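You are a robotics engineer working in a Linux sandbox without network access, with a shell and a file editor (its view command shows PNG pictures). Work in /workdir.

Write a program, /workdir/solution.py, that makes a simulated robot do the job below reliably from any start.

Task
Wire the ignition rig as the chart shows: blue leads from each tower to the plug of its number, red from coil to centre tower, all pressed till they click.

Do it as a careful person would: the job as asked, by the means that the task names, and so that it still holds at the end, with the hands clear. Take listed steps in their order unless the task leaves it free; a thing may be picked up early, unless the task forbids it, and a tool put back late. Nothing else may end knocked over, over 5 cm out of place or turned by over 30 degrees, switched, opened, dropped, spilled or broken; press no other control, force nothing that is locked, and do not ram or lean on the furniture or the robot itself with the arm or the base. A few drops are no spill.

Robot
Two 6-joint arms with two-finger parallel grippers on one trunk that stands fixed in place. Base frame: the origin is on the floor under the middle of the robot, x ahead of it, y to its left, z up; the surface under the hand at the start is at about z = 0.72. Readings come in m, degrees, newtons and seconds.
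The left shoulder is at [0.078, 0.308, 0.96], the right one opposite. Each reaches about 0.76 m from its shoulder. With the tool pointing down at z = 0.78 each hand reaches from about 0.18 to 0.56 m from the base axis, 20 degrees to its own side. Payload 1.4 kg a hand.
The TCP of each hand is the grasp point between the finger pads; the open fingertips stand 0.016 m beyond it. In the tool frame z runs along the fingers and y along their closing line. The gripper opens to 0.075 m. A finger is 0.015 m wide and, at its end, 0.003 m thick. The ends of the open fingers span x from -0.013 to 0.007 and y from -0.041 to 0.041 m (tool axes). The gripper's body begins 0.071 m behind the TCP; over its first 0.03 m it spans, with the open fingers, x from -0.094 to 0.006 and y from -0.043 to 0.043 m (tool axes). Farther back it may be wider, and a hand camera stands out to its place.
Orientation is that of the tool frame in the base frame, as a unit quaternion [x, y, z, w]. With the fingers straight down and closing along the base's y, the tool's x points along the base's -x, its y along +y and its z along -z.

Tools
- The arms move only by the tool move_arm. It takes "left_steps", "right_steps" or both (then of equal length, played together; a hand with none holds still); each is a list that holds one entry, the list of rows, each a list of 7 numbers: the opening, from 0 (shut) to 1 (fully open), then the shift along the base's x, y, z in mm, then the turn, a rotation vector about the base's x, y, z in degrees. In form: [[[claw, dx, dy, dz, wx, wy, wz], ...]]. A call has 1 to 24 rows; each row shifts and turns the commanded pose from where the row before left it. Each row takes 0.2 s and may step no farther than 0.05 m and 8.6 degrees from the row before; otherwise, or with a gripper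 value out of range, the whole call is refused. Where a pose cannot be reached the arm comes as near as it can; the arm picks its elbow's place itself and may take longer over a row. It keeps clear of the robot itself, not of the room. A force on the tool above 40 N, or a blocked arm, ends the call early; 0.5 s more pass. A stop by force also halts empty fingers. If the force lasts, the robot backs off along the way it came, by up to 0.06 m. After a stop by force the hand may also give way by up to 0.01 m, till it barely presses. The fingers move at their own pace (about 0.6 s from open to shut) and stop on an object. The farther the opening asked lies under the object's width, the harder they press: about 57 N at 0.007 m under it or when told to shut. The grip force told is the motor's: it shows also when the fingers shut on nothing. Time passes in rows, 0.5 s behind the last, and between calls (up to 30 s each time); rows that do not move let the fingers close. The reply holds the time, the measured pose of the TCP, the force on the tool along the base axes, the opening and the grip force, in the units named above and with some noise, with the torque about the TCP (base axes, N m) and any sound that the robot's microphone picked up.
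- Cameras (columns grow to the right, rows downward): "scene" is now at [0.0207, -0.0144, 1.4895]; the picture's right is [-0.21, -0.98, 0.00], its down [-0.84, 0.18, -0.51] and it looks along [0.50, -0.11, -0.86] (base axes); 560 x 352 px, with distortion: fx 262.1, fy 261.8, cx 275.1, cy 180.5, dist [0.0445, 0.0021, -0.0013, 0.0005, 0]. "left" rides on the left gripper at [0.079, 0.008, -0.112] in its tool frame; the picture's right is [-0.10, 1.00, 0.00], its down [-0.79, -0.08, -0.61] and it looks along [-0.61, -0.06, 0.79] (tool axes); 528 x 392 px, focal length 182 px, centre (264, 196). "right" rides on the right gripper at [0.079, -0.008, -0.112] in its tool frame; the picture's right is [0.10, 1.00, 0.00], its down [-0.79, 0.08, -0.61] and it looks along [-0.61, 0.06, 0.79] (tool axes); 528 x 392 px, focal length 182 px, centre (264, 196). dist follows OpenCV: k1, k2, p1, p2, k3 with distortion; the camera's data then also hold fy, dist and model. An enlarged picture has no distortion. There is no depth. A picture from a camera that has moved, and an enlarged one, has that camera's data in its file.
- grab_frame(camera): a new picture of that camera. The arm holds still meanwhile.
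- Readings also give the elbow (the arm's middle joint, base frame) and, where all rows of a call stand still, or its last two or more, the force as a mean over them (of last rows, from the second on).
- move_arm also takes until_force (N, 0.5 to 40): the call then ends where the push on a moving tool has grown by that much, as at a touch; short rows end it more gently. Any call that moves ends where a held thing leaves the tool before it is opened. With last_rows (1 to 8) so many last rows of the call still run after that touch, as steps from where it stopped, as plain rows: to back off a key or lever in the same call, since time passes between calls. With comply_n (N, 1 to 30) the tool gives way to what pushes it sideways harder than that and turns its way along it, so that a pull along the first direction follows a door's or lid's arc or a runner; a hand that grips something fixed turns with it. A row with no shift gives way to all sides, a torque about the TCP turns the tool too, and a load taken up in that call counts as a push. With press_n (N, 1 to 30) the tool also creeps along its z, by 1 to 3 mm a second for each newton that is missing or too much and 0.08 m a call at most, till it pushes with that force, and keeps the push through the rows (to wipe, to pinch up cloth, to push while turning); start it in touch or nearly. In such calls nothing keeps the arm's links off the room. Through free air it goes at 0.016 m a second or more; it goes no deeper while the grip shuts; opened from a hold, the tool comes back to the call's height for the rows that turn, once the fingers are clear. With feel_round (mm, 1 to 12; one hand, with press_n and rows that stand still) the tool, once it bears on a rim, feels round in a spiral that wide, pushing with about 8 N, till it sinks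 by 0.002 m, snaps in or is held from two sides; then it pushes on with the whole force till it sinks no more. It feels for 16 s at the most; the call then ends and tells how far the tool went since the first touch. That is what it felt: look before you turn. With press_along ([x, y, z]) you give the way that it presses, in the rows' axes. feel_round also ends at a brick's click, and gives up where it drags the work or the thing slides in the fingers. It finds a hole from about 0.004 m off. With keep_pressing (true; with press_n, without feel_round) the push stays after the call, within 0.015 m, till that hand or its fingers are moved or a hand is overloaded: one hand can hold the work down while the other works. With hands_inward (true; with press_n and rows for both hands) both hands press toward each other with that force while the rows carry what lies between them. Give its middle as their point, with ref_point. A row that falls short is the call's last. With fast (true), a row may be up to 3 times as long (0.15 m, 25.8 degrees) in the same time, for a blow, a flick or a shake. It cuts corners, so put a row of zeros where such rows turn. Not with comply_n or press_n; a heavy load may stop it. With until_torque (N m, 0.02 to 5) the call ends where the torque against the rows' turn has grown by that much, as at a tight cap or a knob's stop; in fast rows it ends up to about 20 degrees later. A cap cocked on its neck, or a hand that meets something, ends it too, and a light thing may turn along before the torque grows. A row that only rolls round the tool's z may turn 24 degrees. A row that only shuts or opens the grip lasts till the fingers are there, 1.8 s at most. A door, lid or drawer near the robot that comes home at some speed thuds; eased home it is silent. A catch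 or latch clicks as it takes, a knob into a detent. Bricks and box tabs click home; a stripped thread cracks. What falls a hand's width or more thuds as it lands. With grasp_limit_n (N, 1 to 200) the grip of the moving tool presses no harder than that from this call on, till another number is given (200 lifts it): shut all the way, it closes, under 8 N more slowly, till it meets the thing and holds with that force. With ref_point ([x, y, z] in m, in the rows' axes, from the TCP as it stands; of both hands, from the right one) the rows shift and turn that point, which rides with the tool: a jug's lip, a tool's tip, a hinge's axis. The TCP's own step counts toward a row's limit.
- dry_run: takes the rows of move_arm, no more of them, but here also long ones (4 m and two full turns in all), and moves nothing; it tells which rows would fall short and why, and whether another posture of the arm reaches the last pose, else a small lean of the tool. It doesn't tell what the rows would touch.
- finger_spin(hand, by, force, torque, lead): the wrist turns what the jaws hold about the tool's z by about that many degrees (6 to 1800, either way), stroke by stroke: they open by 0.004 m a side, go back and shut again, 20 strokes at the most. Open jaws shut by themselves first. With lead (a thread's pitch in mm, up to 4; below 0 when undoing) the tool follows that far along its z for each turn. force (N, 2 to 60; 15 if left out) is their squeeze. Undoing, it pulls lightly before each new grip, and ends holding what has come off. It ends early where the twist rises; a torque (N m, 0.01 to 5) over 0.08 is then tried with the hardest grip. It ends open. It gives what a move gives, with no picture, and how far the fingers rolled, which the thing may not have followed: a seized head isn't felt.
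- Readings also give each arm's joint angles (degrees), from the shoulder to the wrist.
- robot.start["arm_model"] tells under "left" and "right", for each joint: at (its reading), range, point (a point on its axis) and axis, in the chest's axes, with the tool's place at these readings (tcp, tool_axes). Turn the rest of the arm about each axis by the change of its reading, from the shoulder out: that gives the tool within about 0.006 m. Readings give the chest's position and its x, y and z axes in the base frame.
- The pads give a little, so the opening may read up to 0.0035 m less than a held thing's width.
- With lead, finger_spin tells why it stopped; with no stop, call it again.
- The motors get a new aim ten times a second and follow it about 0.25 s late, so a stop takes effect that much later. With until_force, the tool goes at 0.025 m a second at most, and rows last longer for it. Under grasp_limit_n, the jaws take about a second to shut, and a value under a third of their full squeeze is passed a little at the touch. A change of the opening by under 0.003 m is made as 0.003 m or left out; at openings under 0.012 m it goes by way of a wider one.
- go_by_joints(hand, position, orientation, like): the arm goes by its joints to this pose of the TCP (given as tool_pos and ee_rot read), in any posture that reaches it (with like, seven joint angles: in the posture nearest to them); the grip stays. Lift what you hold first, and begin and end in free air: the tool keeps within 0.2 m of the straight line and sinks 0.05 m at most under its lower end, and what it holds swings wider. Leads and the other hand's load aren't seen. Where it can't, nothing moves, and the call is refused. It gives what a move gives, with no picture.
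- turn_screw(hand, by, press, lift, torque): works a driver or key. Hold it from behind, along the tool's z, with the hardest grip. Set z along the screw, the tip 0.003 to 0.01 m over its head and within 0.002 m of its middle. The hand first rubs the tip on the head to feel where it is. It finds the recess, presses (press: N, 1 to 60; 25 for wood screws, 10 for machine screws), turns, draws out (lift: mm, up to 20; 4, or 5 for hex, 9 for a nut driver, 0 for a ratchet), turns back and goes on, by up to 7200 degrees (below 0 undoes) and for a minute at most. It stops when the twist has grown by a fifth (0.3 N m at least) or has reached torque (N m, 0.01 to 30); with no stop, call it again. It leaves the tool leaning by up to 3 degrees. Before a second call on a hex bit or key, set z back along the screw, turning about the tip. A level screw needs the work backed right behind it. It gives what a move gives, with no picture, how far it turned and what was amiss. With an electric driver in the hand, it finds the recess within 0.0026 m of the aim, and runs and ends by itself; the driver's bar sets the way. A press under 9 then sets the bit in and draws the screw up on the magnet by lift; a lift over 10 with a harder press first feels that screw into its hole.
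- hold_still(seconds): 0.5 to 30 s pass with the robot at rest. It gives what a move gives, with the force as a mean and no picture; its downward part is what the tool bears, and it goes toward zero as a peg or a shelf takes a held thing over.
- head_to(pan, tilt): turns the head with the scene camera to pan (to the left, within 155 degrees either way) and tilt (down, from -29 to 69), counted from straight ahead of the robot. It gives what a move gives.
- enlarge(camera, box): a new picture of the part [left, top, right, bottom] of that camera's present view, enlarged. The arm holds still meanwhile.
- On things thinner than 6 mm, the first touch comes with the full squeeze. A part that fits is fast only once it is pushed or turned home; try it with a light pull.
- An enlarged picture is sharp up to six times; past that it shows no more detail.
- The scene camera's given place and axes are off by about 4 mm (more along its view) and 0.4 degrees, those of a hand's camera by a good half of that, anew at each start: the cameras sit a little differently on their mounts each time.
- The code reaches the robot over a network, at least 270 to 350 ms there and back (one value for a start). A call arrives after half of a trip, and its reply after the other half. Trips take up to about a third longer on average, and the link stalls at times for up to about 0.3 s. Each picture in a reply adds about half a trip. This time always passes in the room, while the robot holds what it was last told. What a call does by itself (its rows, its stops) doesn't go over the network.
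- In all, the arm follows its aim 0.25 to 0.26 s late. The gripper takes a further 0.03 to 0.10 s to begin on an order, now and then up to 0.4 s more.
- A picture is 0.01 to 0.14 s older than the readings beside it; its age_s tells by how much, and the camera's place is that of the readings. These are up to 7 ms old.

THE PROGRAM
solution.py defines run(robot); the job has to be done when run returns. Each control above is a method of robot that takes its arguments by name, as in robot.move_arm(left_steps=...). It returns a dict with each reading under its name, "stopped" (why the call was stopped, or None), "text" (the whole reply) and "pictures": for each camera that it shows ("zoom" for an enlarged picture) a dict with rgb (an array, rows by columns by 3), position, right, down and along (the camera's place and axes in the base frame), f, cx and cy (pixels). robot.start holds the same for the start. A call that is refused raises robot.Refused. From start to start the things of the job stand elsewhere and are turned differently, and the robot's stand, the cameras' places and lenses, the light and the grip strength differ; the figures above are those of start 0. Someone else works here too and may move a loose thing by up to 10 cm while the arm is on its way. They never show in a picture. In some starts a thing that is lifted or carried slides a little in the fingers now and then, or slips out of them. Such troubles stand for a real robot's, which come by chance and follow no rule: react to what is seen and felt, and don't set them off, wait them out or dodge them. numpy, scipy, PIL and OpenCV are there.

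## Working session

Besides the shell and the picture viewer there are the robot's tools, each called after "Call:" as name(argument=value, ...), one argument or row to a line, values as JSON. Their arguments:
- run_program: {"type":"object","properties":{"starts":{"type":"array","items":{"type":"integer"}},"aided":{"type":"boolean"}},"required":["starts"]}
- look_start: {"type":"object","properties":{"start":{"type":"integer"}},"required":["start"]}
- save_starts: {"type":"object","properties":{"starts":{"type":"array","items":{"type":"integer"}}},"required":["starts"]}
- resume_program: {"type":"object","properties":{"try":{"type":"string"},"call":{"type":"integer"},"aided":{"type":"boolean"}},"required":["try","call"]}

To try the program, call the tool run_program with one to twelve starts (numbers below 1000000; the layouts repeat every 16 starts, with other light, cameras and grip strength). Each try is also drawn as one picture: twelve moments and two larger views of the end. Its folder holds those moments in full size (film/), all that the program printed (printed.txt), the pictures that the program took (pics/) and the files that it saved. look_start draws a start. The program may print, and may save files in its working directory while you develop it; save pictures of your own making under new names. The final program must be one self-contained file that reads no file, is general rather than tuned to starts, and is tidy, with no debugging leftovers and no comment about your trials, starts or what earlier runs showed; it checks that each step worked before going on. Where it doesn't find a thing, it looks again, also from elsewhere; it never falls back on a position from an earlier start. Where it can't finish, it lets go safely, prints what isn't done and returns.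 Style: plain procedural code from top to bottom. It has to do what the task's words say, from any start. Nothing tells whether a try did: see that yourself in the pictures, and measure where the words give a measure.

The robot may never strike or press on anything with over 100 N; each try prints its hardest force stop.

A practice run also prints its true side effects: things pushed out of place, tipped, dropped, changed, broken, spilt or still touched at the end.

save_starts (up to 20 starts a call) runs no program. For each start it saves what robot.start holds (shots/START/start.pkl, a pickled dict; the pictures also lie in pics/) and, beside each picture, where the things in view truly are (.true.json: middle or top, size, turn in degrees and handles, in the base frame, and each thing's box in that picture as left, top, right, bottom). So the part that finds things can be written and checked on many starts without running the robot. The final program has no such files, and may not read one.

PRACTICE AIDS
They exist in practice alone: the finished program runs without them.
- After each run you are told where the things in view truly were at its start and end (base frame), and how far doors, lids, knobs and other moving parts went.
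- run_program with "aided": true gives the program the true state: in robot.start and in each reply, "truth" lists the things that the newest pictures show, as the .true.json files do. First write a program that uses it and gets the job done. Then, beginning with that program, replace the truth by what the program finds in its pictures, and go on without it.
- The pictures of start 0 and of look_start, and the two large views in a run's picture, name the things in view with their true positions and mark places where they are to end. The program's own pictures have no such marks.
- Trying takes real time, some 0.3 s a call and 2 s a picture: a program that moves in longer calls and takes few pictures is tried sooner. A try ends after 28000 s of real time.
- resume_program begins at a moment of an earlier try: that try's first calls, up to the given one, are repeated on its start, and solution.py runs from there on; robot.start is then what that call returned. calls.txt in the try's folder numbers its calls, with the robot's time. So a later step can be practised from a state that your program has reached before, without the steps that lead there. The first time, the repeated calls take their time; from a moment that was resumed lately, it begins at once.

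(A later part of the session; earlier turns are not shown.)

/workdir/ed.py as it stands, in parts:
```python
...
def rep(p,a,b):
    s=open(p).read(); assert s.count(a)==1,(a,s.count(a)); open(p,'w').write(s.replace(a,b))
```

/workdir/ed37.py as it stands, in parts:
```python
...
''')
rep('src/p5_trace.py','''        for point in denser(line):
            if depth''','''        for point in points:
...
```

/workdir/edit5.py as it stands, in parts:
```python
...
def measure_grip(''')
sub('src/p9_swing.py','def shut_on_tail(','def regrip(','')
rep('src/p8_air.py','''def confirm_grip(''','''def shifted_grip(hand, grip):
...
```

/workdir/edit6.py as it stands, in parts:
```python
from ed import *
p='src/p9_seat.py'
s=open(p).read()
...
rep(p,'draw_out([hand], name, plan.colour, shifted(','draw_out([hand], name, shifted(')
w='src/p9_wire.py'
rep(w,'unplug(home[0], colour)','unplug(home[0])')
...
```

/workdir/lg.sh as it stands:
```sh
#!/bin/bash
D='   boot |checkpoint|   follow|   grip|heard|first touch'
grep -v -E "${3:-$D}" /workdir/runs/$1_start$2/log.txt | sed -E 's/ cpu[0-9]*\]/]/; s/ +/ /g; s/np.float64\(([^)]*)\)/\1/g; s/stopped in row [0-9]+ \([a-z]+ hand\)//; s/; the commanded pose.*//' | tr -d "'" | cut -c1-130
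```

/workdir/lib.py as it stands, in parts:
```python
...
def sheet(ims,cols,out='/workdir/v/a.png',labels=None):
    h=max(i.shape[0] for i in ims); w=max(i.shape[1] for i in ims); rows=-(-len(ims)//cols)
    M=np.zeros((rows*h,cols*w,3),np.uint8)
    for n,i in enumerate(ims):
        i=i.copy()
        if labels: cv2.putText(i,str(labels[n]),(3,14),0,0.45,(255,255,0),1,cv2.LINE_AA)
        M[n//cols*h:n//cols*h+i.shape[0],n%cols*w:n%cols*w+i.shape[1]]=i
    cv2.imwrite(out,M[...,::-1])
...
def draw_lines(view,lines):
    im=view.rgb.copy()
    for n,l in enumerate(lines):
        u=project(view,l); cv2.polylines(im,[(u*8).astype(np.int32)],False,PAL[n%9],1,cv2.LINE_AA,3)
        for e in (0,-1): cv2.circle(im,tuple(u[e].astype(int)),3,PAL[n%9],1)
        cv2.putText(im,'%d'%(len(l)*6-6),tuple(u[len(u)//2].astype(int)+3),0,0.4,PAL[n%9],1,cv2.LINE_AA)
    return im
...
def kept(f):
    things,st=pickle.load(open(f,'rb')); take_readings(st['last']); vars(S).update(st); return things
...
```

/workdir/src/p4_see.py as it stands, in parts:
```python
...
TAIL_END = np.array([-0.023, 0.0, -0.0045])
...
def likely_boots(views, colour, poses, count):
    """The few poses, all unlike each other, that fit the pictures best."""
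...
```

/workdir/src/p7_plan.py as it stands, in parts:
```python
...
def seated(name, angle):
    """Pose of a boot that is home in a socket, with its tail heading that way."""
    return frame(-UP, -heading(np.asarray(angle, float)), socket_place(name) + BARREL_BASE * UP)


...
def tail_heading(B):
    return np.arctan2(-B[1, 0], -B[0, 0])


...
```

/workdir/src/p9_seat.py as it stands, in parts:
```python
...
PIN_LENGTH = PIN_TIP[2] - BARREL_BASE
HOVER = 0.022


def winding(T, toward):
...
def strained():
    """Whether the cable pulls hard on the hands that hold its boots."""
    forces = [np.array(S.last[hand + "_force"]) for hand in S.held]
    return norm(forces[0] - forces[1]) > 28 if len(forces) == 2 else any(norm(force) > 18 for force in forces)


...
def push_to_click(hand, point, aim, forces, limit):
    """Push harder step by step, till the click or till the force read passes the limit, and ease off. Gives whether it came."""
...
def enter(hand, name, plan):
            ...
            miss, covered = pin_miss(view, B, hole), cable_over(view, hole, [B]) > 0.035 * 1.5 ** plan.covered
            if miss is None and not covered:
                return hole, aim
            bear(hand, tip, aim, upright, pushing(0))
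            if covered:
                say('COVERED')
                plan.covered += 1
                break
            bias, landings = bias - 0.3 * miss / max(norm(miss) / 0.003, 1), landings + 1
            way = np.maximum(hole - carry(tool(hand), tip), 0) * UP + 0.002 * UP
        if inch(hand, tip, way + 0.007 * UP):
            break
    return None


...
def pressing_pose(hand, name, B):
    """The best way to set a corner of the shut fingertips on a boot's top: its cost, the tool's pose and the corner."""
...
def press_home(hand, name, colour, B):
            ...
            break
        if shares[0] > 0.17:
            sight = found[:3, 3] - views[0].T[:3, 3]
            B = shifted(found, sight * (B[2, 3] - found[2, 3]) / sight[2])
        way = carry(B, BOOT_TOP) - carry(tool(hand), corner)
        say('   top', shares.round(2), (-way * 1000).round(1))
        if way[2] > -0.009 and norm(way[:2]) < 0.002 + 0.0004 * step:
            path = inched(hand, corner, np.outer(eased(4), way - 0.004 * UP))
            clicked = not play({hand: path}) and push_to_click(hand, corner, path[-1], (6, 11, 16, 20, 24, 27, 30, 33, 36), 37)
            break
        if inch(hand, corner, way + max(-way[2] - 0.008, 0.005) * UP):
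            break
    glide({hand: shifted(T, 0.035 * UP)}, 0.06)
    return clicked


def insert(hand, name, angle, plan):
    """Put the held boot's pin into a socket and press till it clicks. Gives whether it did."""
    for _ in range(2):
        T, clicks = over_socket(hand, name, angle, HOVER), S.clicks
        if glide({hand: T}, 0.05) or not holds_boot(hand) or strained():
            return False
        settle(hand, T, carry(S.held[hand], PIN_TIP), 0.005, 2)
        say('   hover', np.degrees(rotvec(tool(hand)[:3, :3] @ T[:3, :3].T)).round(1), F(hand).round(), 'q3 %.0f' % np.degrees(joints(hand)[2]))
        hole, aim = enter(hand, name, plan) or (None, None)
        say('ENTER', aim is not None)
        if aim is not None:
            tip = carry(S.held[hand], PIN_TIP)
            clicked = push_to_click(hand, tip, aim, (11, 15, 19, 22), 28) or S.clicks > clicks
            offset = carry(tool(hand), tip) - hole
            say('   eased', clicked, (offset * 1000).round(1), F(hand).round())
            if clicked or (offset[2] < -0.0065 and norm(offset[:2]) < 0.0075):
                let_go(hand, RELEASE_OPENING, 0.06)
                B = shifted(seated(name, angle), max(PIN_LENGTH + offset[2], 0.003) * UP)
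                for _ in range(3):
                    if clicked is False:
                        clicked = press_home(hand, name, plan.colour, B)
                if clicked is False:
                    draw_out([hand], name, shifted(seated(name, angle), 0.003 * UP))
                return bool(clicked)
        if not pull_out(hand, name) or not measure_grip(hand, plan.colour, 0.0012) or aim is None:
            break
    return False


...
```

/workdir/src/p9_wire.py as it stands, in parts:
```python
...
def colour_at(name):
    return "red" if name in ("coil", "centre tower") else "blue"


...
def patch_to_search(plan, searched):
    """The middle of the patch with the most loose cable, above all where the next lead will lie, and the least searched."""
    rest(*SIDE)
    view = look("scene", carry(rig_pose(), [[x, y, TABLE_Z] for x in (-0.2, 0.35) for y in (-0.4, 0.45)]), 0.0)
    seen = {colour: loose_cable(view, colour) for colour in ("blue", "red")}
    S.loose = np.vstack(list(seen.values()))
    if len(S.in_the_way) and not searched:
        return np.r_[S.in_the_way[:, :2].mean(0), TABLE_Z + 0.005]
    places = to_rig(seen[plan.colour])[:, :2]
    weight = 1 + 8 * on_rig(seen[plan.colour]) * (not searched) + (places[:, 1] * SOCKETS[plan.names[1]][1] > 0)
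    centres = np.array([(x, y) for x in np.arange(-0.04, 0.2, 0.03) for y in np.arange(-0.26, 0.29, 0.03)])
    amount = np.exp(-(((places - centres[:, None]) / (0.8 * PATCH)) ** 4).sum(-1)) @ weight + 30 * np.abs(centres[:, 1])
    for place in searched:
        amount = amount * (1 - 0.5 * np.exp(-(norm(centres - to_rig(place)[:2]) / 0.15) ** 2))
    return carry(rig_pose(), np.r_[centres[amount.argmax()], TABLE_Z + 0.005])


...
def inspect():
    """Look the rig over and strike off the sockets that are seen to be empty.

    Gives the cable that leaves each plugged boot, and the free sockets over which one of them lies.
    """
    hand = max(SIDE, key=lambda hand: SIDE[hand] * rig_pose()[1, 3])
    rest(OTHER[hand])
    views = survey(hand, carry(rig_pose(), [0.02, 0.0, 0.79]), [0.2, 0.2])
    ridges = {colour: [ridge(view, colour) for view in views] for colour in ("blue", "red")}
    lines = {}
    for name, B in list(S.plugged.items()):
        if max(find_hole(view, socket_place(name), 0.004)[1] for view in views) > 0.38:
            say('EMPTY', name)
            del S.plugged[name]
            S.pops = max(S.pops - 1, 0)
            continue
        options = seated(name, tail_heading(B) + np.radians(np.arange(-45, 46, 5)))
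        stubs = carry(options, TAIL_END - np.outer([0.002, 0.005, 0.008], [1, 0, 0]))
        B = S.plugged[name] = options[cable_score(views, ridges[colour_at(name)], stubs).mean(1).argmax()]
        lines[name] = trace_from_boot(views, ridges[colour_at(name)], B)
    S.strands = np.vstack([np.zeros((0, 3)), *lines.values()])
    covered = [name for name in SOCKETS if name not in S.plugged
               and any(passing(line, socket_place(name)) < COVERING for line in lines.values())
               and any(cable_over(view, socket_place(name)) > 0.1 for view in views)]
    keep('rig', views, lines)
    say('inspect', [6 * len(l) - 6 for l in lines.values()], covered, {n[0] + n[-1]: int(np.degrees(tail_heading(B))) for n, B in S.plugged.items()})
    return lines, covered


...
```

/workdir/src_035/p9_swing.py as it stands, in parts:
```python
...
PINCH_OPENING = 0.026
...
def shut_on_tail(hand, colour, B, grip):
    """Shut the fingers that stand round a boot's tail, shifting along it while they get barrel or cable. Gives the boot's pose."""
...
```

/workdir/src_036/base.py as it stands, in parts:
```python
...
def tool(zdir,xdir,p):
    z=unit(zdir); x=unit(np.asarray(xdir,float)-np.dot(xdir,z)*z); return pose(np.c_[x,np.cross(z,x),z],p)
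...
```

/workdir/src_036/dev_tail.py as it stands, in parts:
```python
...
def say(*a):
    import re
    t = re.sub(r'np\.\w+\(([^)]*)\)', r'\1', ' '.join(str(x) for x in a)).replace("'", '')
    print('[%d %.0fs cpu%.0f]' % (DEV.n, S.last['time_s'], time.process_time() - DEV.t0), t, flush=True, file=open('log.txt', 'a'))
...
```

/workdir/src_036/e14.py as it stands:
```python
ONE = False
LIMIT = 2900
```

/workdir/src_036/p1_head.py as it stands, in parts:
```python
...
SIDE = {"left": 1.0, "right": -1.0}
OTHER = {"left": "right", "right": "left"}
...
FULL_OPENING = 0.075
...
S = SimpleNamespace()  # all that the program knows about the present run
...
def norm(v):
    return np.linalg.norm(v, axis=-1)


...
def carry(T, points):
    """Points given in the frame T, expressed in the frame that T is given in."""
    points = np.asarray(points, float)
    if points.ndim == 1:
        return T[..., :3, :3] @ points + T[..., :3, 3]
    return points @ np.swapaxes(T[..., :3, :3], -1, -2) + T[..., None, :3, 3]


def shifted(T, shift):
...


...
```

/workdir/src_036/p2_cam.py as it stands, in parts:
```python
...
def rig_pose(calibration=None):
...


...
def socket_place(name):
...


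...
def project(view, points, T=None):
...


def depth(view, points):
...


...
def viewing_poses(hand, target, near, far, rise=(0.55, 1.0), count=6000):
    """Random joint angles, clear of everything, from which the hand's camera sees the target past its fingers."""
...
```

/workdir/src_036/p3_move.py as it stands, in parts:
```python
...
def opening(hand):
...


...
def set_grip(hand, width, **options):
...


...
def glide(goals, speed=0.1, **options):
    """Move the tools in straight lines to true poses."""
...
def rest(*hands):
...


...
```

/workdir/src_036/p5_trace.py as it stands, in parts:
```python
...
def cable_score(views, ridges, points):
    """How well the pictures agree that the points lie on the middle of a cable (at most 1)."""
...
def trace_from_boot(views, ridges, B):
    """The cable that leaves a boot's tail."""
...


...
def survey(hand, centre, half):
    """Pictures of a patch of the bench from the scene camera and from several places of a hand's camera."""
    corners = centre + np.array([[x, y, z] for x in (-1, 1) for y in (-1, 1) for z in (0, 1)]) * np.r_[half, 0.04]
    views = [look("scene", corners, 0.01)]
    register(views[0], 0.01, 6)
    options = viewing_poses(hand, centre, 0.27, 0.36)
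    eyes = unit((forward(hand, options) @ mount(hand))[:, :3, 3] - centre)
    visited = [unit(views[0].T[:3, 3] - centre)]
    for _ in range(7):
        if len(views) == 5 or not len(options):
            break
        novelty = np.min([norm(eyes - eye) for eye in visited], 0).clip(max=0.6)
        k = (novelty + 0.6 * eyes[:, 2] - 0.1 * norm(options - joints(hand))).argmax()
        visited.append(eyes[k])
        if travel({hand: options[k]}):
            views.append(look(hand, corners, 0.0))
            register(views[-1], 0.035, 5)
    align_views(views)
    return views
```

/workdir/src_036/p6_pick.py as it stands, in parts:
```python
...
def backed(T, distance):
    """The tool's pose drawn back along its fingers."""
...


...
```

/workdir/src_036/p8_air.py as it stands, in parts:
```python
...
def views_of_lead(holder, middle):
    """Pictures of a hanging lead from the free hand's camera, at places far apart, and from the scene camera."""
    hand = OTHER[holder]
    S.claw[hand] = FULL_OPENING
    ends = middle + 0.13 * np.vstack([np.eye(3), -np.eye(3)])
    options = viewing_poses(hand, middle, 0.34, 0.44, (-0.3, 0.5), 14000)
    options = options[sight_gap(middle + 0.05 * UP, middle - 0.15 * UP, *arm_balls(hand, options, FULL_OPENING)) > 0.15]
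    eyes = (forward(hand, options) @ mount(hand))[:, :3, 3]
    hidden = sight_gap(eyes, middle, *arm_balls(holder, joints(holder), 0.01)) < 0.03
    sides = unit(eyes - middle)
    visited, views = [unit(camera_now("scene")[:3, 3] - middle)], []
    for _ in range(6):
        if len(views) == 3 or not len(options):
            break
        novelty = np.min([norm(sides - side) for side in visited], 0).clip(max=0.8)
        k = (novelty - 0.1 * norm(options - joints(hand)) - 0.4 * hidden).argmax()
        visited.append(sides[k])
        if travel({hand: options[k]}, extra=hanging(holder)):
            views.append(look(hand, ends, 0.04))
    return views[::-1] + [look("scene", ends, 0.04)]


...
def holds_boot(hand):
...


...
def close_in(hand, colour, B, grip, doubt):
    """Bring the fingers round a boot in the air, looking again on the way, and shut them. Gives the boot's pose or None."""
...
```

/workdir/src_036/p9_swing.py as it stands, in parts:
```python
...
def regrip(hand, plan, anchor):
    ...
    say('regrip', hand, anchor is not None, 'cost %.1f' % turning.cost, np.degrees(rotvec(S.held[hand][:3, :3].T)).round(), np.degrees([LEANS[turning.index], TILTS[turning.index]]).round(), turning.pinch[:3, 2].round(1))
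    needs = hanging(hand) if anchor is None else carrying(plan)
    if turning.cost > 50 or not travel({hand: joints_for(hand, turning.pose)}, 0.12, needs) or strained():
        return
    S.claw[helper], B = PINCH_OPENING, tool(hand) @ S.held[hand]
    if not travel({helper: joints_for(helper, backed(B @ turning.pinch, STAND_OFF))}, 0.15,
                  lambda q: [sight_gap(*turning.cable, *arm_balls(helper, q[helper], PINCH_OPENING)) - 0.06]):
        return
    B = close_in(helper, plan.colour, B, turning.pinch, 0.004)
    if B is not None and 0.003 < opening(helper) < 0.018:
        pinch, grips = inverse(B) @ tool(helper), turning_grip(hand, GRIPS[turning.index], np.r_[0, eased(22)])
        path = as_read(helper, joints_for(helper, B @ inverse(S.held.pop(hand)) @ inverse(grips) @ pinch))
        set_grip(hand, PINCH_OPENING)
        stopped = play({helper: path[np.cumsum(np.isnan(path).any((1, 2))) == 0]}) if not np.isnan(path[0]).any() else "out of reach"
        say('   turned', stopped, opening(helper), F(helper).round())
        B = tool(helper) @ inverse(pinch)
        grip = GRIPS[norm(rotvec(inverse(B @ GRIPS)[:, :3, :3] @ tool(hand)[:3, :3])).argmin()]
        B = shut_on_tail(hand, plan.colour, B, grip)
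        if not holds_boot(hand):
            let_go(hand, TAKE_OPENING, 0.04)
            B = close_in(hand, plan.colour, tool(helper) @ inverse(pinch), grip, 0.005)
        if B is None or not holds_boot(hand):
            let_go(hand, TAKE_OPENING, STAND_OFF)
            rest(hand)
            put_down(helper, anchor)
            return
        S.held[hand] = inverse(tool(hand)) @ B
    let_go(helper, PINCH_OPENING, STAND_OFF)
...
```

View /workdir/v/a.png

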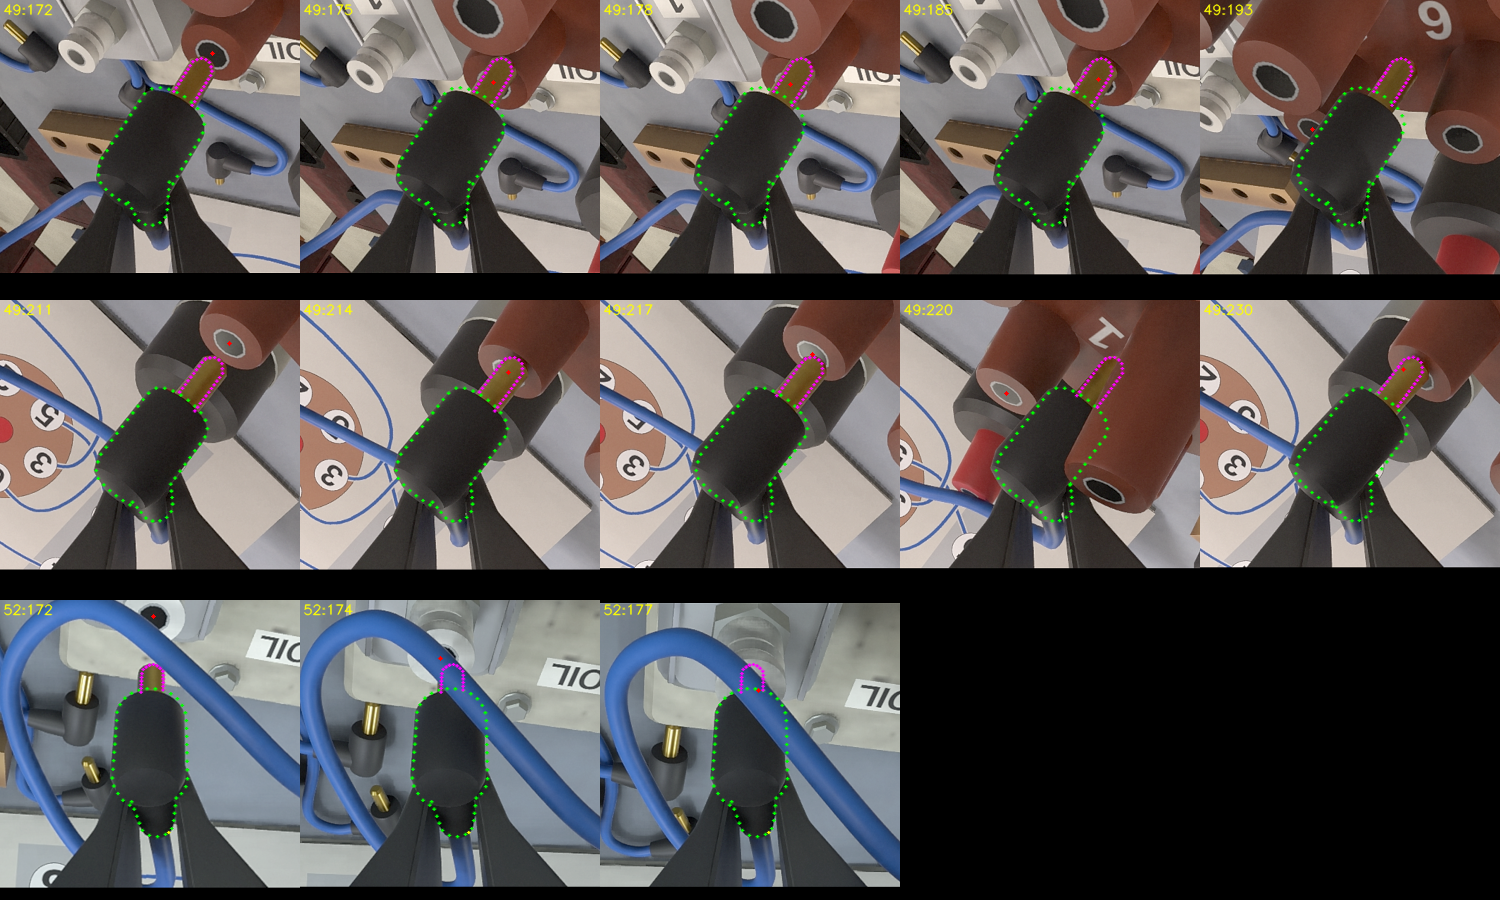

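```bash
cd /workdir && grep -E "grip|follow" runs/037_start49/log.txt | awk -F'[][ ]' '$2>=155 && $2<=262' | cut -c1-120; cat > t100.py <<'EOF'
import re,glob,numpy as np
seqs=[]
for f in sorted(glob.glob('runs/03[3-7]_start*/log.txt')):
    cur=[]
    for l in open(f):
        m=re.search(r'land u (\S+) v (\S+) z (\S+) (\S+) brass (\S+)',l)
        if m: cur.append([float(x) for x in m.groups()]+[int(l[1:l.index(' ')])])
        if 'ENTER' in l:
            if cur: seqs.append((f[5:16],'True' in l,cur))
            cur=[]
n=np.array([len(c) for _,ok,c in seqs]); ok=np.array([o for _,o,c in seqs])
print(len(seqs),'ok by landings',[(k,int((ok&(n==k)).sum()),int((~ok&(n==k)).sum())) for k in range(1,7)])
for f,o,c in seqs:
    if len(c)>=3: print(f,c[0][5],'OK' if o else '--',' | '.join('%.0f,%.0f,z%.0f'%tuple(x[:3]) for x in c))
EOF
python3 t100.py
```

```text
[160 357s cpu44]    grip left [0.6  0.56] [-0.9 -0.7  1.3] [-1.  0. -1.]
[164 363s cpu45]    grip left [0.65 0.52 0.62] [ 0.4  0.1 -0.4] [ 0. -1. -1.]
[202 412s cpu46]    grip left [0.56 0.72 0.66] [ 0.9 -0.6 -0.7] [-6.  4. -0.]
[205 417s cpu47]    grip left [0.74 0.57] [0.  1.1 0.2] [-1.  1. -3.]
[260 497s cpu49]    grip left [0.78 0.57] [ 1.5 -0.6 -0.6] [-6. -0. -4.]
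217 ok by landings [(1, 172, 8), (2, 9, 0), (3, 14, 1), (4, 5, 0), (5, 0, 0), (6, 1, 7)]
033_start0/ 1152 OK 2,1,z2 | 2,-3,z3 | -4,-0,z-2
033_start1/ 343 OK 3,-2,z1 | 1,-3,z1 | -5,-0,z-3
033_start1/ 1334 OK -3,-7,z0 | -1,-4,z0 | -4,-3,z-0 | -8,-0,z-6
033_start12 1133 OK -4,3,z-2 | -7,6,z-4 | 0,6,z-3 | -12,3,z-6
033_start2/ 481 -- -2,-0,z-4 | -0,-2,z-2 | -4,-6,z2 | -3,-8,z-9 | -5,-7,z-7 | -2,-2,z-3
033_start2/ 723 OK -2,-1,z-2 | -0,-2,z-0 | -3,-0,z-4
033_start2/ 1219 OK 2,2,z-1 | -7,4,z-2 | -5,-1,z-1 | -6,0,z-7
033_start3/ 645 OK -3,-1,z-1 | -6,-9,z-4 | -3,-1,z-2
033_start5/ 563 OK -3,2,z-3 | -12,9,z-5 | -14,3,z-8
033_start8/ 452 -- 4,1,z5 | 1,-1,z4 | 1,-1,z2 | -1,-0,z2 | -3,0,z-4 | 4,3,z7
035_start17 310 -- 2,1,z-1 | 0,8,z-1 | -4,-1,z-2 | -3,4,z-2 | -2,4,z-2 | 1,4,z-1
035_start18 200 OK -6,1,z-1 | -3,-8,z-2 | -12,-0,z-11
035_start25 223 OK 1,-1,z1 | 3,0,z2 | -4,0,z-4
036_start32 225 OK 2,3,z-0 | -13,-16,z-6 | -8,-0,z-9
036_start39 304 OK -4,0,z-3 | -30,-30,z-20 | -4,-0,z-10
036_start39 367 OK -3,-2,z-2 | -8,-6,z-3 | -11,-0,z-12
036_start42 294 -- -4,-0,z-2 | -19,4,z-4 | -5,2,z-2 | -9,3,z-2 | -4,1,z-2 | -40,13,z-12
036_start47 281 OK -4,0,z-2 | -4,-5,z-3 | -20,-3,z-13
037_start49 175 -- -8,-0,z-6 | -6,-1,z-6 | -39,14,z-17
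037_start49 214 -- -6,0,z-4 | -37,20,z-17 | -12,0,z-8 | -43,28,z-22 | -16,2,z-8 | -49,28,z-24
037_start50 281 OK -6,1,z-3 | -4,-1,z-2 | -15,-3,z-11
037_start51 246 -- -4,1,z-4 | -0,9,z-2 | -5,3,z-5 | -0,3,z-3 | -2,5,z-3 | -1,3,z-3
037_start53 240 -- 6,-0,z2 | 3,1,z-2 | 0,0,z-5 | -11,-2,z-6 | 1,2,z-3 | -3,-4,z3
037_start54 416 OK -14,1,z-7 | -18,4,z-7 | -24,5,z-9 | -32,3,z-15
037_start56 162 OK 2,-0,z2 | 8,-6,z2 | -7,0,z-6
037_start56 258 OK 1,-1,z1 | -4,-0,z-0 | -6,0,z-4
037_start57 163 OK -3,5,z0 | 0,-3,z-0 | -4,1,z-3 | 3,-0,z-1 | -3,0,z-3 | -6,0,z-7
037_start59 197 OK 2,1,z2 | 3,3,z2 | 2,4,z2 | -4,-0,z-3
```

```bash
cd /workdir && cat >> t100.py <<'EOF'
for r in ('033','035','036','037'):
    k=np.array([f[:3]==r for f,_,_ in seqs]); print(r,[(j,int((k&ok&(n==j)).sum()),int((k&~ok&(n==j)).sum())) for j in range(1,7)])
EOF
python3 t100.py | tail -4; for a in "51 235 302" "53 223 285" "57 147 225" "54 407 450"; do set -- $a; echo == $1;  ./lg.sh 037 $1 | awk -F'[][ ]' -v a=$2 -v b=$3 '$2>=a && $2<=b' | grep -E 'land|hover|seat' | cut -c1-110; done
```

```text
033 [(1, 103, 0), (2, 7, 0), (3, 5, 0), (4, 3, 0), (5, 0, 0), (6, 0, 2)]
035 [(1, 30, 0), (2, 1, 0), (3, 2, 0), (4, 0, 0), (5, 0, 0), (6, 0, 1)]
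036 [(1, 21, 5), (2, 0, 0), (3, 4, 0), (4, 0, 0), (5, 0, 0), (6, 0, 1)]
037 [(1, 18, 3), (2, 1, 0), (3, 3, 1), (4, 2, 0), (5, 0, 0), (6, 1, 3)]
== 51
[235 546s] seat left tower 1 {left: 0.0, right: -50.0} cost 5.9 [39. -0. -3.]
[240 551s] hover [0.2 0.7 0. ] [-5. 3. -2.] q3 53
[246 558s] land u -4.0 v 1.0 z -3.6 0.47 brass 1.0 [-2. 2.1 -5.2] rim cover 0
[254 570s] land u -0.4 v 8.7 z -2.5 0.62 brass 1.0 [ 7.2 6.2 -4.9] cover 0
[264 583s] land u -5.3 v 2.9 z -4.8 0.5 brass 1.0 [ 0.5 6.8 -7.1] rim cover 0
[274 596s] land u -0.3 v 3.0 z -2.7 0.57 brass 1.0 [ 3.1 1.9 -7.2] cover 0
[282 607s] land u -2.2 v 5.1 z -3.0 0.56 brass 1.0 [ 3.8 6.1 -6.4] cover 0
[292 621s] land u -0.6 v 3.3 z -2.6 0.57 brass 1.0 [ 3.1 2.9 -5.9] cover 0
[301 630s] seat failed True False [array([ 0., -0., -3.]), array([-2., 0., -0.])]
[302 637s] seat left tower 1 {left: 50.0, right: 40.0} cost 9.6 [43. 2. -3.]
== 53
[223 497s] seat left tower 1 {left: -60.0, right: 40.0} cost 5.7 [-30. -29. 5.]
[228 502s] hover [-1.8 -2.1 -0.3] [ 16. -13. 3.] q3 52
[240 516s] land u 5.7 v -0.4 z 2.4 0.65 brass 1.0 [ 0.9 -1.3 -1.5] cover 0
[246 525s] land u 2.7 v 1.3 z -2.0 0.53 brass 1.0 [-0.2 1.2 -2.8] cover 0
[252 534s] land u 0.5 v 0.4 z -4.9 0.37 brass 1.0 [-1.6 1. -4.1] rim cover 0
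[260 545s] land u -10.6 v -2.5 z -6.5 0.12 brass 1.0 [-4.1 0.7 -6.5] rim cover 0
[266 554s] land u 0.9 v 2.0 z -2.6 0.13 brass 0.0 [ 4.3 -1.4 -2.6] cover 0
[276 566s] land u -3.3 v -3.6 z 3.4 0.52 brass 1.0 [-2.6 -0.2 2.8] cover 0
[284 575s] seat failed True False [array([ 3., -1., -2.]), array([-5., 2., -1.])]
[285 581s] seat left plug 1 {left: -110.0, right: -20.0} cost 9.1 [-38. -26. 11.]
== 57
[147 310s] seat right plug 1 {left: -40.0, right: -20.0} cost 2.3 [-41. -10. 4.]
[153 315s] hover [0.6 0.5 0.9] [-16. 10. 2.] q3 97
[163 327s] land u -2.6 v 4.8 z 0.3 0.51 brass 1.0 [-4.3 3.3 -2.1] cover 0
[171 338s] land u 0.4 v -3.1 z -0.3 0.57 brass 1.0 [ 1.8 -2.1 -3.3] cover 0
[179 349s] land u -3.5 v 1.3 z -2.9 0.43 brass 1.0 [-4. -0.1 -3.7] rim cover 0
[187 360s] land u 2.6 v -0.5 z -0.6 0.6 brass 1.0 [ 2.7 0.1 -4.1] cover 0
[195 371s] land u -3.4 v 0.2 z -3.2 0.45 brass 1.0 [-2.6 -1.7 -4. ] rim cover 0
[203 383s] land u -6.1 v 0.0 z -7.3 0.43 brass 0.0 [-0.3 -1.1 -7.7] cover 0
== 54
[407 753s] seat left tower 1 {left: 40.0, right: 50.0} cost 4.2 [ 64. -15. -7.]
[410 756s] hover [ 0.3 -0.2 0.2] [-8. 7. 3.] q3 79
[416 763s] land u -14.3 v 1.1 z -6.6 0.15 brass 0.0 [-2.1 1.2 -6.6] rim cover 0
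[422 773s] land u -17.5 v 4.3 z -6.6 0.13 brass 1.0 [-5.3 4.6 -6.6] cover 0
[428 783s] land u -23.9 v 5.4 z -8.9 0.15 brass 0.0 [-6.4 5.9 -8.9] cover 0
[438 797s] land u -31.8 v 2.8 z -15.1 0.12 brass 0.0 [ -1.8 2.9 -15.1] cover 0
```

```bash
cd /workdir && awk -F'[][ ]' '$2>=168 && $2<=215' runs/037_start54/log.txt | cut -c1-140; echo; awk -F'[][ ]' '$2>=138 && $2<=153' runs/037_start56/log.txt | cut -c1-140; echo;  ./lg.sh 037 53 | awk -F'[][ ]' '$2>=290 && $2<=331' | cut -c1-120
```

```text
[170 391s cpu50] checkpoint 
[170 391s cpu51] regrip right True cost 0.9 [ 81. -17. -13.] [10. 20.] [-0.7  0.3 -0.6]
[174 402s cpu51]    follow [0.59 0.54] [-4.5  5.5 -0.3] [-4.  5.  5.]
[176 402s cpu52]    follow [0.57 0.55] [-0.3  0.  -0.1] [-0.  0.  0.]
[182 412s cpu52]    follow [0.67] [ 0.2 -0.8  0.6] [1. 2. 1.]
[188 419s cpu52] closed 0.015
[190 422s cpu52] STOP : the held thing left the tool; the commanded pose is now the measured
[190 422s cpu52] {heard: thud}
[190 422s cpu52]    turned stopped in row 3 (left hand): the held thing left the tool; the commanded pose is now the measured one 0.0 [-4.  
[193 423s cpu53]    follow [0.25 0.07] [-2.   5.4 15. ] [  1. -12.   1.]
[195 423s cpu53]    follow [0.26 0.06] [-2.8  4.6 15.1] [ -1. -13.  -0.]
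[197 423s cpu54]    follow [0.24 0.05] [-1.2  5.7 15. ] [  2. -14.  -7.]
[199 423s cpu54]    follow [0.27 0.07] [-1.3  5.8 15.3] [  3. -15.  -6.]
[201 423s cpu55]    follow [0.21 0.06] [-2.7  5.6 15.4] [  9. -20. -19.]
[201 423s cpu55]    tail False [ 8.7 -8.9  5.8]
[206 437s cpu55] closed 0.0
[209 438s cpu56]    follow [ 0.06 -0.1 ] [-10.6   2.1   3.1] [-7. -7. -5.]
[211 438s cpu56]    follow [ 0.05 -0.09] [ -5.   -4.1 -15.1] [ -8. -14.  -8.]
[213 438s cpu57]    follow [0.04 0.1 ] [ 3.2 23.9  7.3] [ -7.   3. -20.]
[215 438s cpu57]    follow [0.13 0.15] [15.7 24.1 20. ] [ 2. -4.  4.]

[140 304s cpu31]    grip right [0.68 0.51 0.53] [ 0.8  1.4 -0.1] [ 1.  2. -3.]
[140 304s cpu31] plan cost 1.9
[140 304s cpu31] take None
[140 304s cpu31] checkpoint 
[140 304s cpu32] waits {left: 0.2, right: 0.3}
[142 314s cpu32] seat right plug 1 {left: -50.0, right: -10.0} cost 1.9 [-41. -13.   6.]
[142 314s cpu32] seat failed True True [array([ 4., -6., -2.]), array([-17.,  14.,   2.])]
[142 314s cpu32] retrace 354 355
[144 322s cpu32] checkpoint 
[144 322s cpu33] waits {left: 0.2, right: 0.3}
[146 331s cpu33] seat right plug 1 {left: -50.0, right: 20.0} cost 5.0 [-41. -13.   6.]
[149 331s cpu34]    grip right [0.49 0.61 0.61] [ 0.8 -1.4 -1. ] [ 2. -0. -0.]
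[150 334s cpu34] seat failed True True [array([ 8.,  1., -4.]), array([-23.,   8.,   3.])]
[150 334s cpu34] retrace 529 530
[152 342s cpu34] checkpoint 
[152 342s cpu34] waits {left: 0.3, right: 0.3}
[153 348s cpu34] seat left tower 1 {left: -50.0, right: 50.0} cost 8.3 [-29. -28.   9.]

[290 586s] pin [-1.1 6.2 10.2] read [-3.4 4.1 11.3] 0.68 0.86
[292 588s] pin [ 3.3 1. 15.2] read [ 0.8 -1. 12.9] 0.71 0.85
[294 590s] pin [2.3 2.3 8.5] read [1.3 1.4 8.1] 0.67 0.86
[297 595s] land u -7.9 v 0.1 z -6.7 0.42 brass 0.0 [-1.3 3.2 -7.5] cover 0
[297 595s] ENTER True
[298 597s] push 11 [-2.8 1.1 -5.8] [ 3. -2. 14.]
[299 600s] push 15 [ -4.2 3. -10.8] [ 2. -2. 17.]
[300 604s] push 19 [ -5. 4. -16.] [-3. 3. 23.]
[301 607s] push 22 [ -5.5 6.6 -23.3] [-2. 2. 25.]
[302 610s] eased False [ -0.3 2.1 -14.1] [-10. 12. 15.]
[304 612s] press plug 1 99.9
[305 614s] press plug 1 99.9
[305 614s] press plug 1 99.8
[308 616s] swung 0
[310 616s] seated [0.46 0.79]
[315 622s] seated [0.5]
[318 625s] seated [0.45]
[322 631s] closed 0.0096
[323 632s] pull 0 -12.0 [-0. 0. 1.] 0.0096
[324 634s] pull 4 -10.0 [-7. 8. -3.] 0.0096
[325 636s] pull 8 -7.4 [-3. 4. -8.] 0.0096
[326 637s] pull 12 -2.4 [ -7. 7. -11.] 0.0096
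[327 639s] pull 16 76.5 [-2. 1. -5.] 0.0096
[329 641s] seat failed True False [array([ 1., -1., -0.]), array([ 0., 0., -9.])]
[329 641s] waits {left: 1.0, right: 0.3}
[330 646s] seat left tower 1 {left: -90.0, right: -80.0} cost 10.9 [-49. -20. 9.]
```

```bash
cd /workdir && cat > t101.py <<'EOF'
from lib import *
ims=[];lab=[]
for a in sys.argv[1:]:
    r,s,n=a.split(':')
    V,L=kept(f'runs/{r}_start{s}/keep_{int(n):04d}_rig.pkl')
    mid=np.mean([socket_place(k) for k in L],0)+[0.03,-0.02,0]
    for v in V:
        im=draw_lines(v,list(L.values()))
        c=project(v,mid); k=300/(0.27*v.f/depth(v,mid)); M=np.array([[k,0,150-k*c[0]],[0,k,130-k*c[1]]])
        ims.append((255*(cv2.warpAffine(im,M,(300,260),flags=cv2.INTER_CUBIC)/255.)**.7).astype(np.uint8)); lab.append(a)
sheet(ims,5,labels=lab)
EOF
python3 t101.py 037:48:256 037:55:292 037:55:330 037:58:286 037:59:321; python3 - <<'EOF'
import re,glob,numpy as np
for r in ('033','035','036','037'):
    out=[]
    for f in sorted(glob.glob(f'/workdir/runs/{r}_start*/log.txt')):
        m=[np.linalg.norm([float(x) for x in re.findall(r'-?\d+\.',l.split('] [')[1].split(']')[0])]) for l in open(f) if ' hover ' in l]
        if m: out.append('%s:%.0f/%.0f'%(f.split('start')[1][:-8],np.median(m),max(m)))
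    print(r,' '.join(out))
EOF
grep -h "seat failed .* True \[" runs/03*/log.txt | cut -c1-120
```

```text
033 0:4/10 1:4/12 11:4/13 12:7/10 15:4/12 2:4/10 3:4/12 4:4/8 5:5/13 8:3/10 9:4/12
035 16:4/14 17:4/6 18:3/4 20:6/12 22:4/4 23:10/10 24:5/7 25:5/11 26:3/6 29:5/13 30:4/5
036 32:9/13 34:6/11 35:3/4 36:6/6 37:8/12 39:3/4 42:3/3 43:7/8 45:7/12 47:7/11
037 48:5/6 49:7/13 50:9/11 51:6/6 52:9/12 53:7/21 54:9/11 55:8/10 56:3/3 57:15/19 58:9/13 59:4/5
[135 278s cpu21] seat failed False True [array([ 11., -16.,  -3.]), array([-6.,  8., -2.])]
[142 314s cpu32] seat failed True True [array([ 4., -6., -2.]), array([-17.,  14.,   2.])]
[150 334s cpu34] seat failed True True [array([ 8.,  1., -4.]), array([-23.,   8.,   3.])]
```

View /workdir/v/a.png

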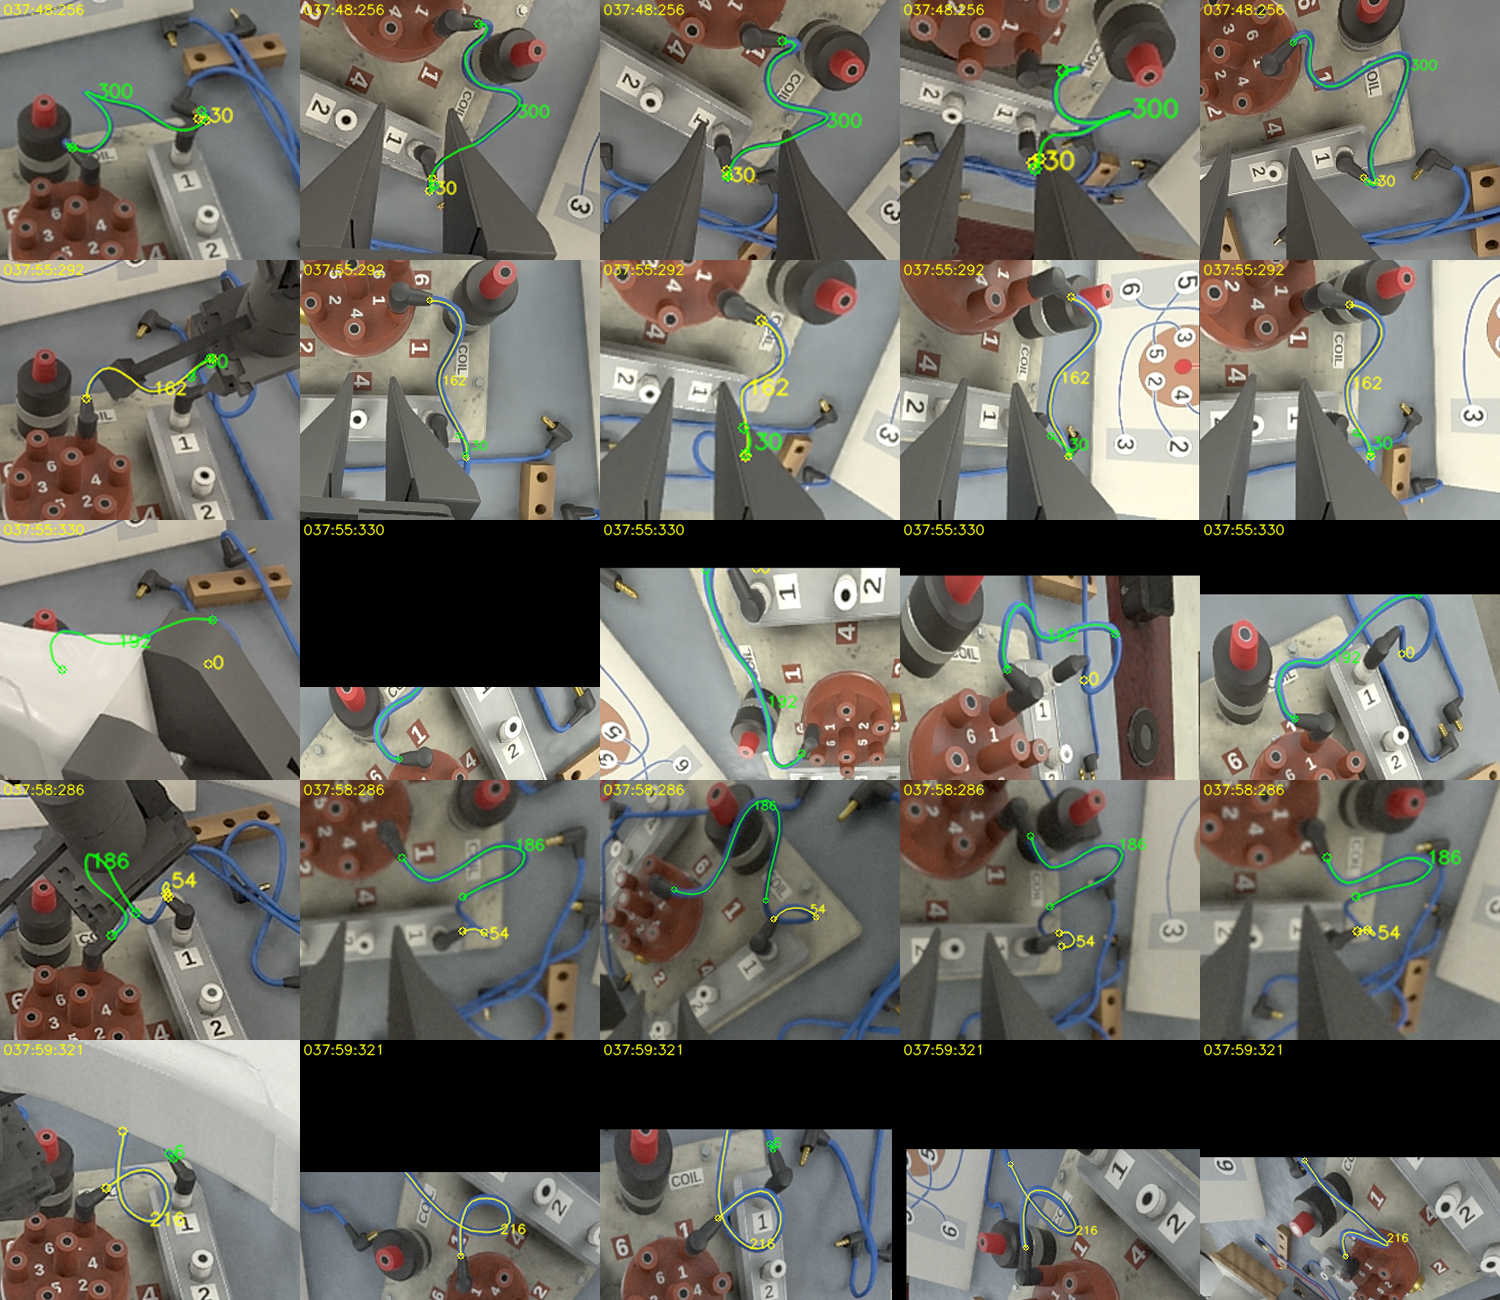

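```bash
cd /workdir && cat > t102.py <<'EOF'
from lib import *
import re
for s in (48,49,50,52,55,56,57,58,59):
    known={}; out=[]
    for l in open(f'runs/037_start{s}/log.txt'):
        m=re.search(r'SWIVEL (\w+ \d) \w+ \[\s*(\S+)\s+(\S+)\s+(\S+)\]',l)
        if m: known[m.group(1)]=float(m.group(4))
        if '] inspect' in l and known:
            V,L=kept(f'runs/037_start{s}/keep_%04d_rig.pkl'%int(l[1:l.index(' ')]))
            for n,h in known.items():
                o=seated(n,np.radians(h+np.arange(-45,46,5)))
                out.append('%d/%d'%(round(np.degrees(tail_heading(S.plugged[n]))-h),round(np.degrees(tail_heading(likely_boots(V,'blue',o,1)[0]))-h)))
    print(s,*out)
EOF
python3 t102.py
```

```text
48 0/0 0/0 0/0 0/0 0/0
49 5/0 5/0 0/0 0/0 0/0
50 -5/-5 0/0 0/0 0/0 0/0
52 0/0 0/0 5/0 0/0 0/0
55 45/5 0/0 -5/-5 -45/0 -5/-5
56 -5/0 -5/-5 5/0 -5/-5 5/5
57 0/0 0/0 0/0 0/0 0/0
58 0/0 0/0 10/10 0/0 5/5
59 0/0 0/0 -5/-5 0/0 -5/0
```

```bash
cd /workdir && cat > edit8.py <<'EOF'
from ed import *
w='src/p9_wire.py'
rep(w,'''    rest(OTHER[hand])
    views = survey(hand, carry(rig_pose(), [0.02, 0.0, 0.79])''','''    rest(*SIDE)
    views = survey(hand, carry(rig_pose(), [0.02, 0.0, 0.79])''')
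rep(w,'''        options = seated(name, tail_heading(B) + np.radians(np.arange(-45, 46, 5)))
        stubs = carry(options, TAIL_END - np.outer([0.002, 0.005, 0.008], [1, 0, 0]))
        B = S.plugged[name] = options[cable_score(views, ridges[colour_at(name)], stubs).mean(1).argmax()]
        lines[name] = trace_from_boot(views, ridges[colour_at(name)], B)
''','''        options = seated(name, tail_heading(B) + np.radians(np.arange(-45, 46, 5)))
        S.plugged[name] = likely_boots(views, colour_at(name), options, 1)[0]
        lines[name] = trace_from_boot(views, ridges[colour_at(name)], S.plugged[name])
''')
rep('src/p5_trace.py','''    options = viewing_poses(hand, centre, 0.27, 0.36)
''','''    S.claw[hand] = FULL_OPENING
    options = viewing_poses(hand, centre, 0.27, 0.36)
''')
p='src/p9_seat.py'
rep(p,'''    return norm(forces[0] - forces[1]) > 28 if len(forces) == 2 else any(norm(force) > 18 for force in forces)''',
'''    return norm(forces[0] - forces[1]) > 30 and norm(forces).min() > 12 if len(forces) == 2 else any(norm(force) > 26 for force in forces)''')
rep(p,'bias - 0.3 * miss / max(norm(miss) / 0.003, 1)','bias - 0.45 * miss / max(norm(miss) / 0.0045, 1)')
rep(p,'''            clicked = push_to_click(hand, tip, aim, (11, 15, 19, 22), 28) or S.clicks > clicks
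''','''            can_press = pressing_pose(hand, name, seated(name, angle))[0] < 50
            clicked = push_to_click(hand, tip, aim, PUSHES[1:5 if can_press else None], 28 if can_press else 36) or S.clicks > clicks
''')
rep(p,'(6, 11, 16, 20, 24, 27, 30, 33, 36), 37)','PUSHES, 37)')
rep(p,'''HOVER = 0.022
''','''HOVER = 0.022
PUSHES = (6, 11, 15, 19, 22, 25, 28, 31, 34, 36)  # newtons
''')
g='src/p9_swing.py'
rep(g,'''    B = close_in(helper, plan.colour, B, turning.pinch, 0.004)
    if B is not None and 0.003 < opening(helper) < 0.018:
''','''    B = close_in(helper, plan.colour, B, turning.pinch, 0.004)
    for _ in range(2):
        if B is not None and opening(helper) > 0.008:  # the fingertips have met the barrel
            set_grip(helper, PINCH_OPENING)
            glide({helper: shifted(backed(tool(helper), 0.002), 0.002 * B[:3, 2])}, 0.04)
            set_grip(helper, 0.0)
            say('closed', opening(helper))
    if B is not None and 0.003 < opening(helper) < 0.008:
''')
rep(g,'''        B = shut_on_tail(hand, plan.colour, B, grip)
        if not holds_boot(hand):
''','''        B = shut_on_tail(hand, plan.colour, B, grip) if opening(helper) > 0.003 else None
        if B is not None and not holds_boot(hand):
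''')
EOF
python3 edit8.py; grep -h -A12 "\] regrip " runs/03[5-7]*/log.txt | grep -m60 closed | awk '{print $NF}' | sort | uniq -c; printf 'ONE = False\nLIMIT = 4500\n' > src/e14.py; ./mk.sh src/p[1-9]_*.py src/dev_tail.py src/e14.py; python3 chk.py; df -h /workdir | tail -1; du -sh runs
```

```text
      1 0.0
      1 0.0056
      3 0.0059
      5 0.006
      9 0.0061
      2 0.0062
      1 0.0063
      1 0.0095
      3 0.0099
      1 0.01
      1 0.0101
      1 0.0103
      2 0.0104
      1 0.0105
      2 0.0106
      1 0.0108
      1 0.0109
      1 0.011
      1 0.0113
      1 0.0125
      1 0.015
      1 0.0157
unused globals ['_', 'os', 'restore', 'savelog', 'sys']
S unset set() S unread set()
/dev/vda        252G   22G   60G  27% /
21G	runs
```

```bash
cd /workdir && rm -rf runs/0[0-2]*_start*/pics runs/03[0-2]_start*/pics runs/0[12]*_start*/keep_* runs/03[01]_start*/keep_*; du -sh runs; cp -r src src_038
```

```text
14G	runs
```

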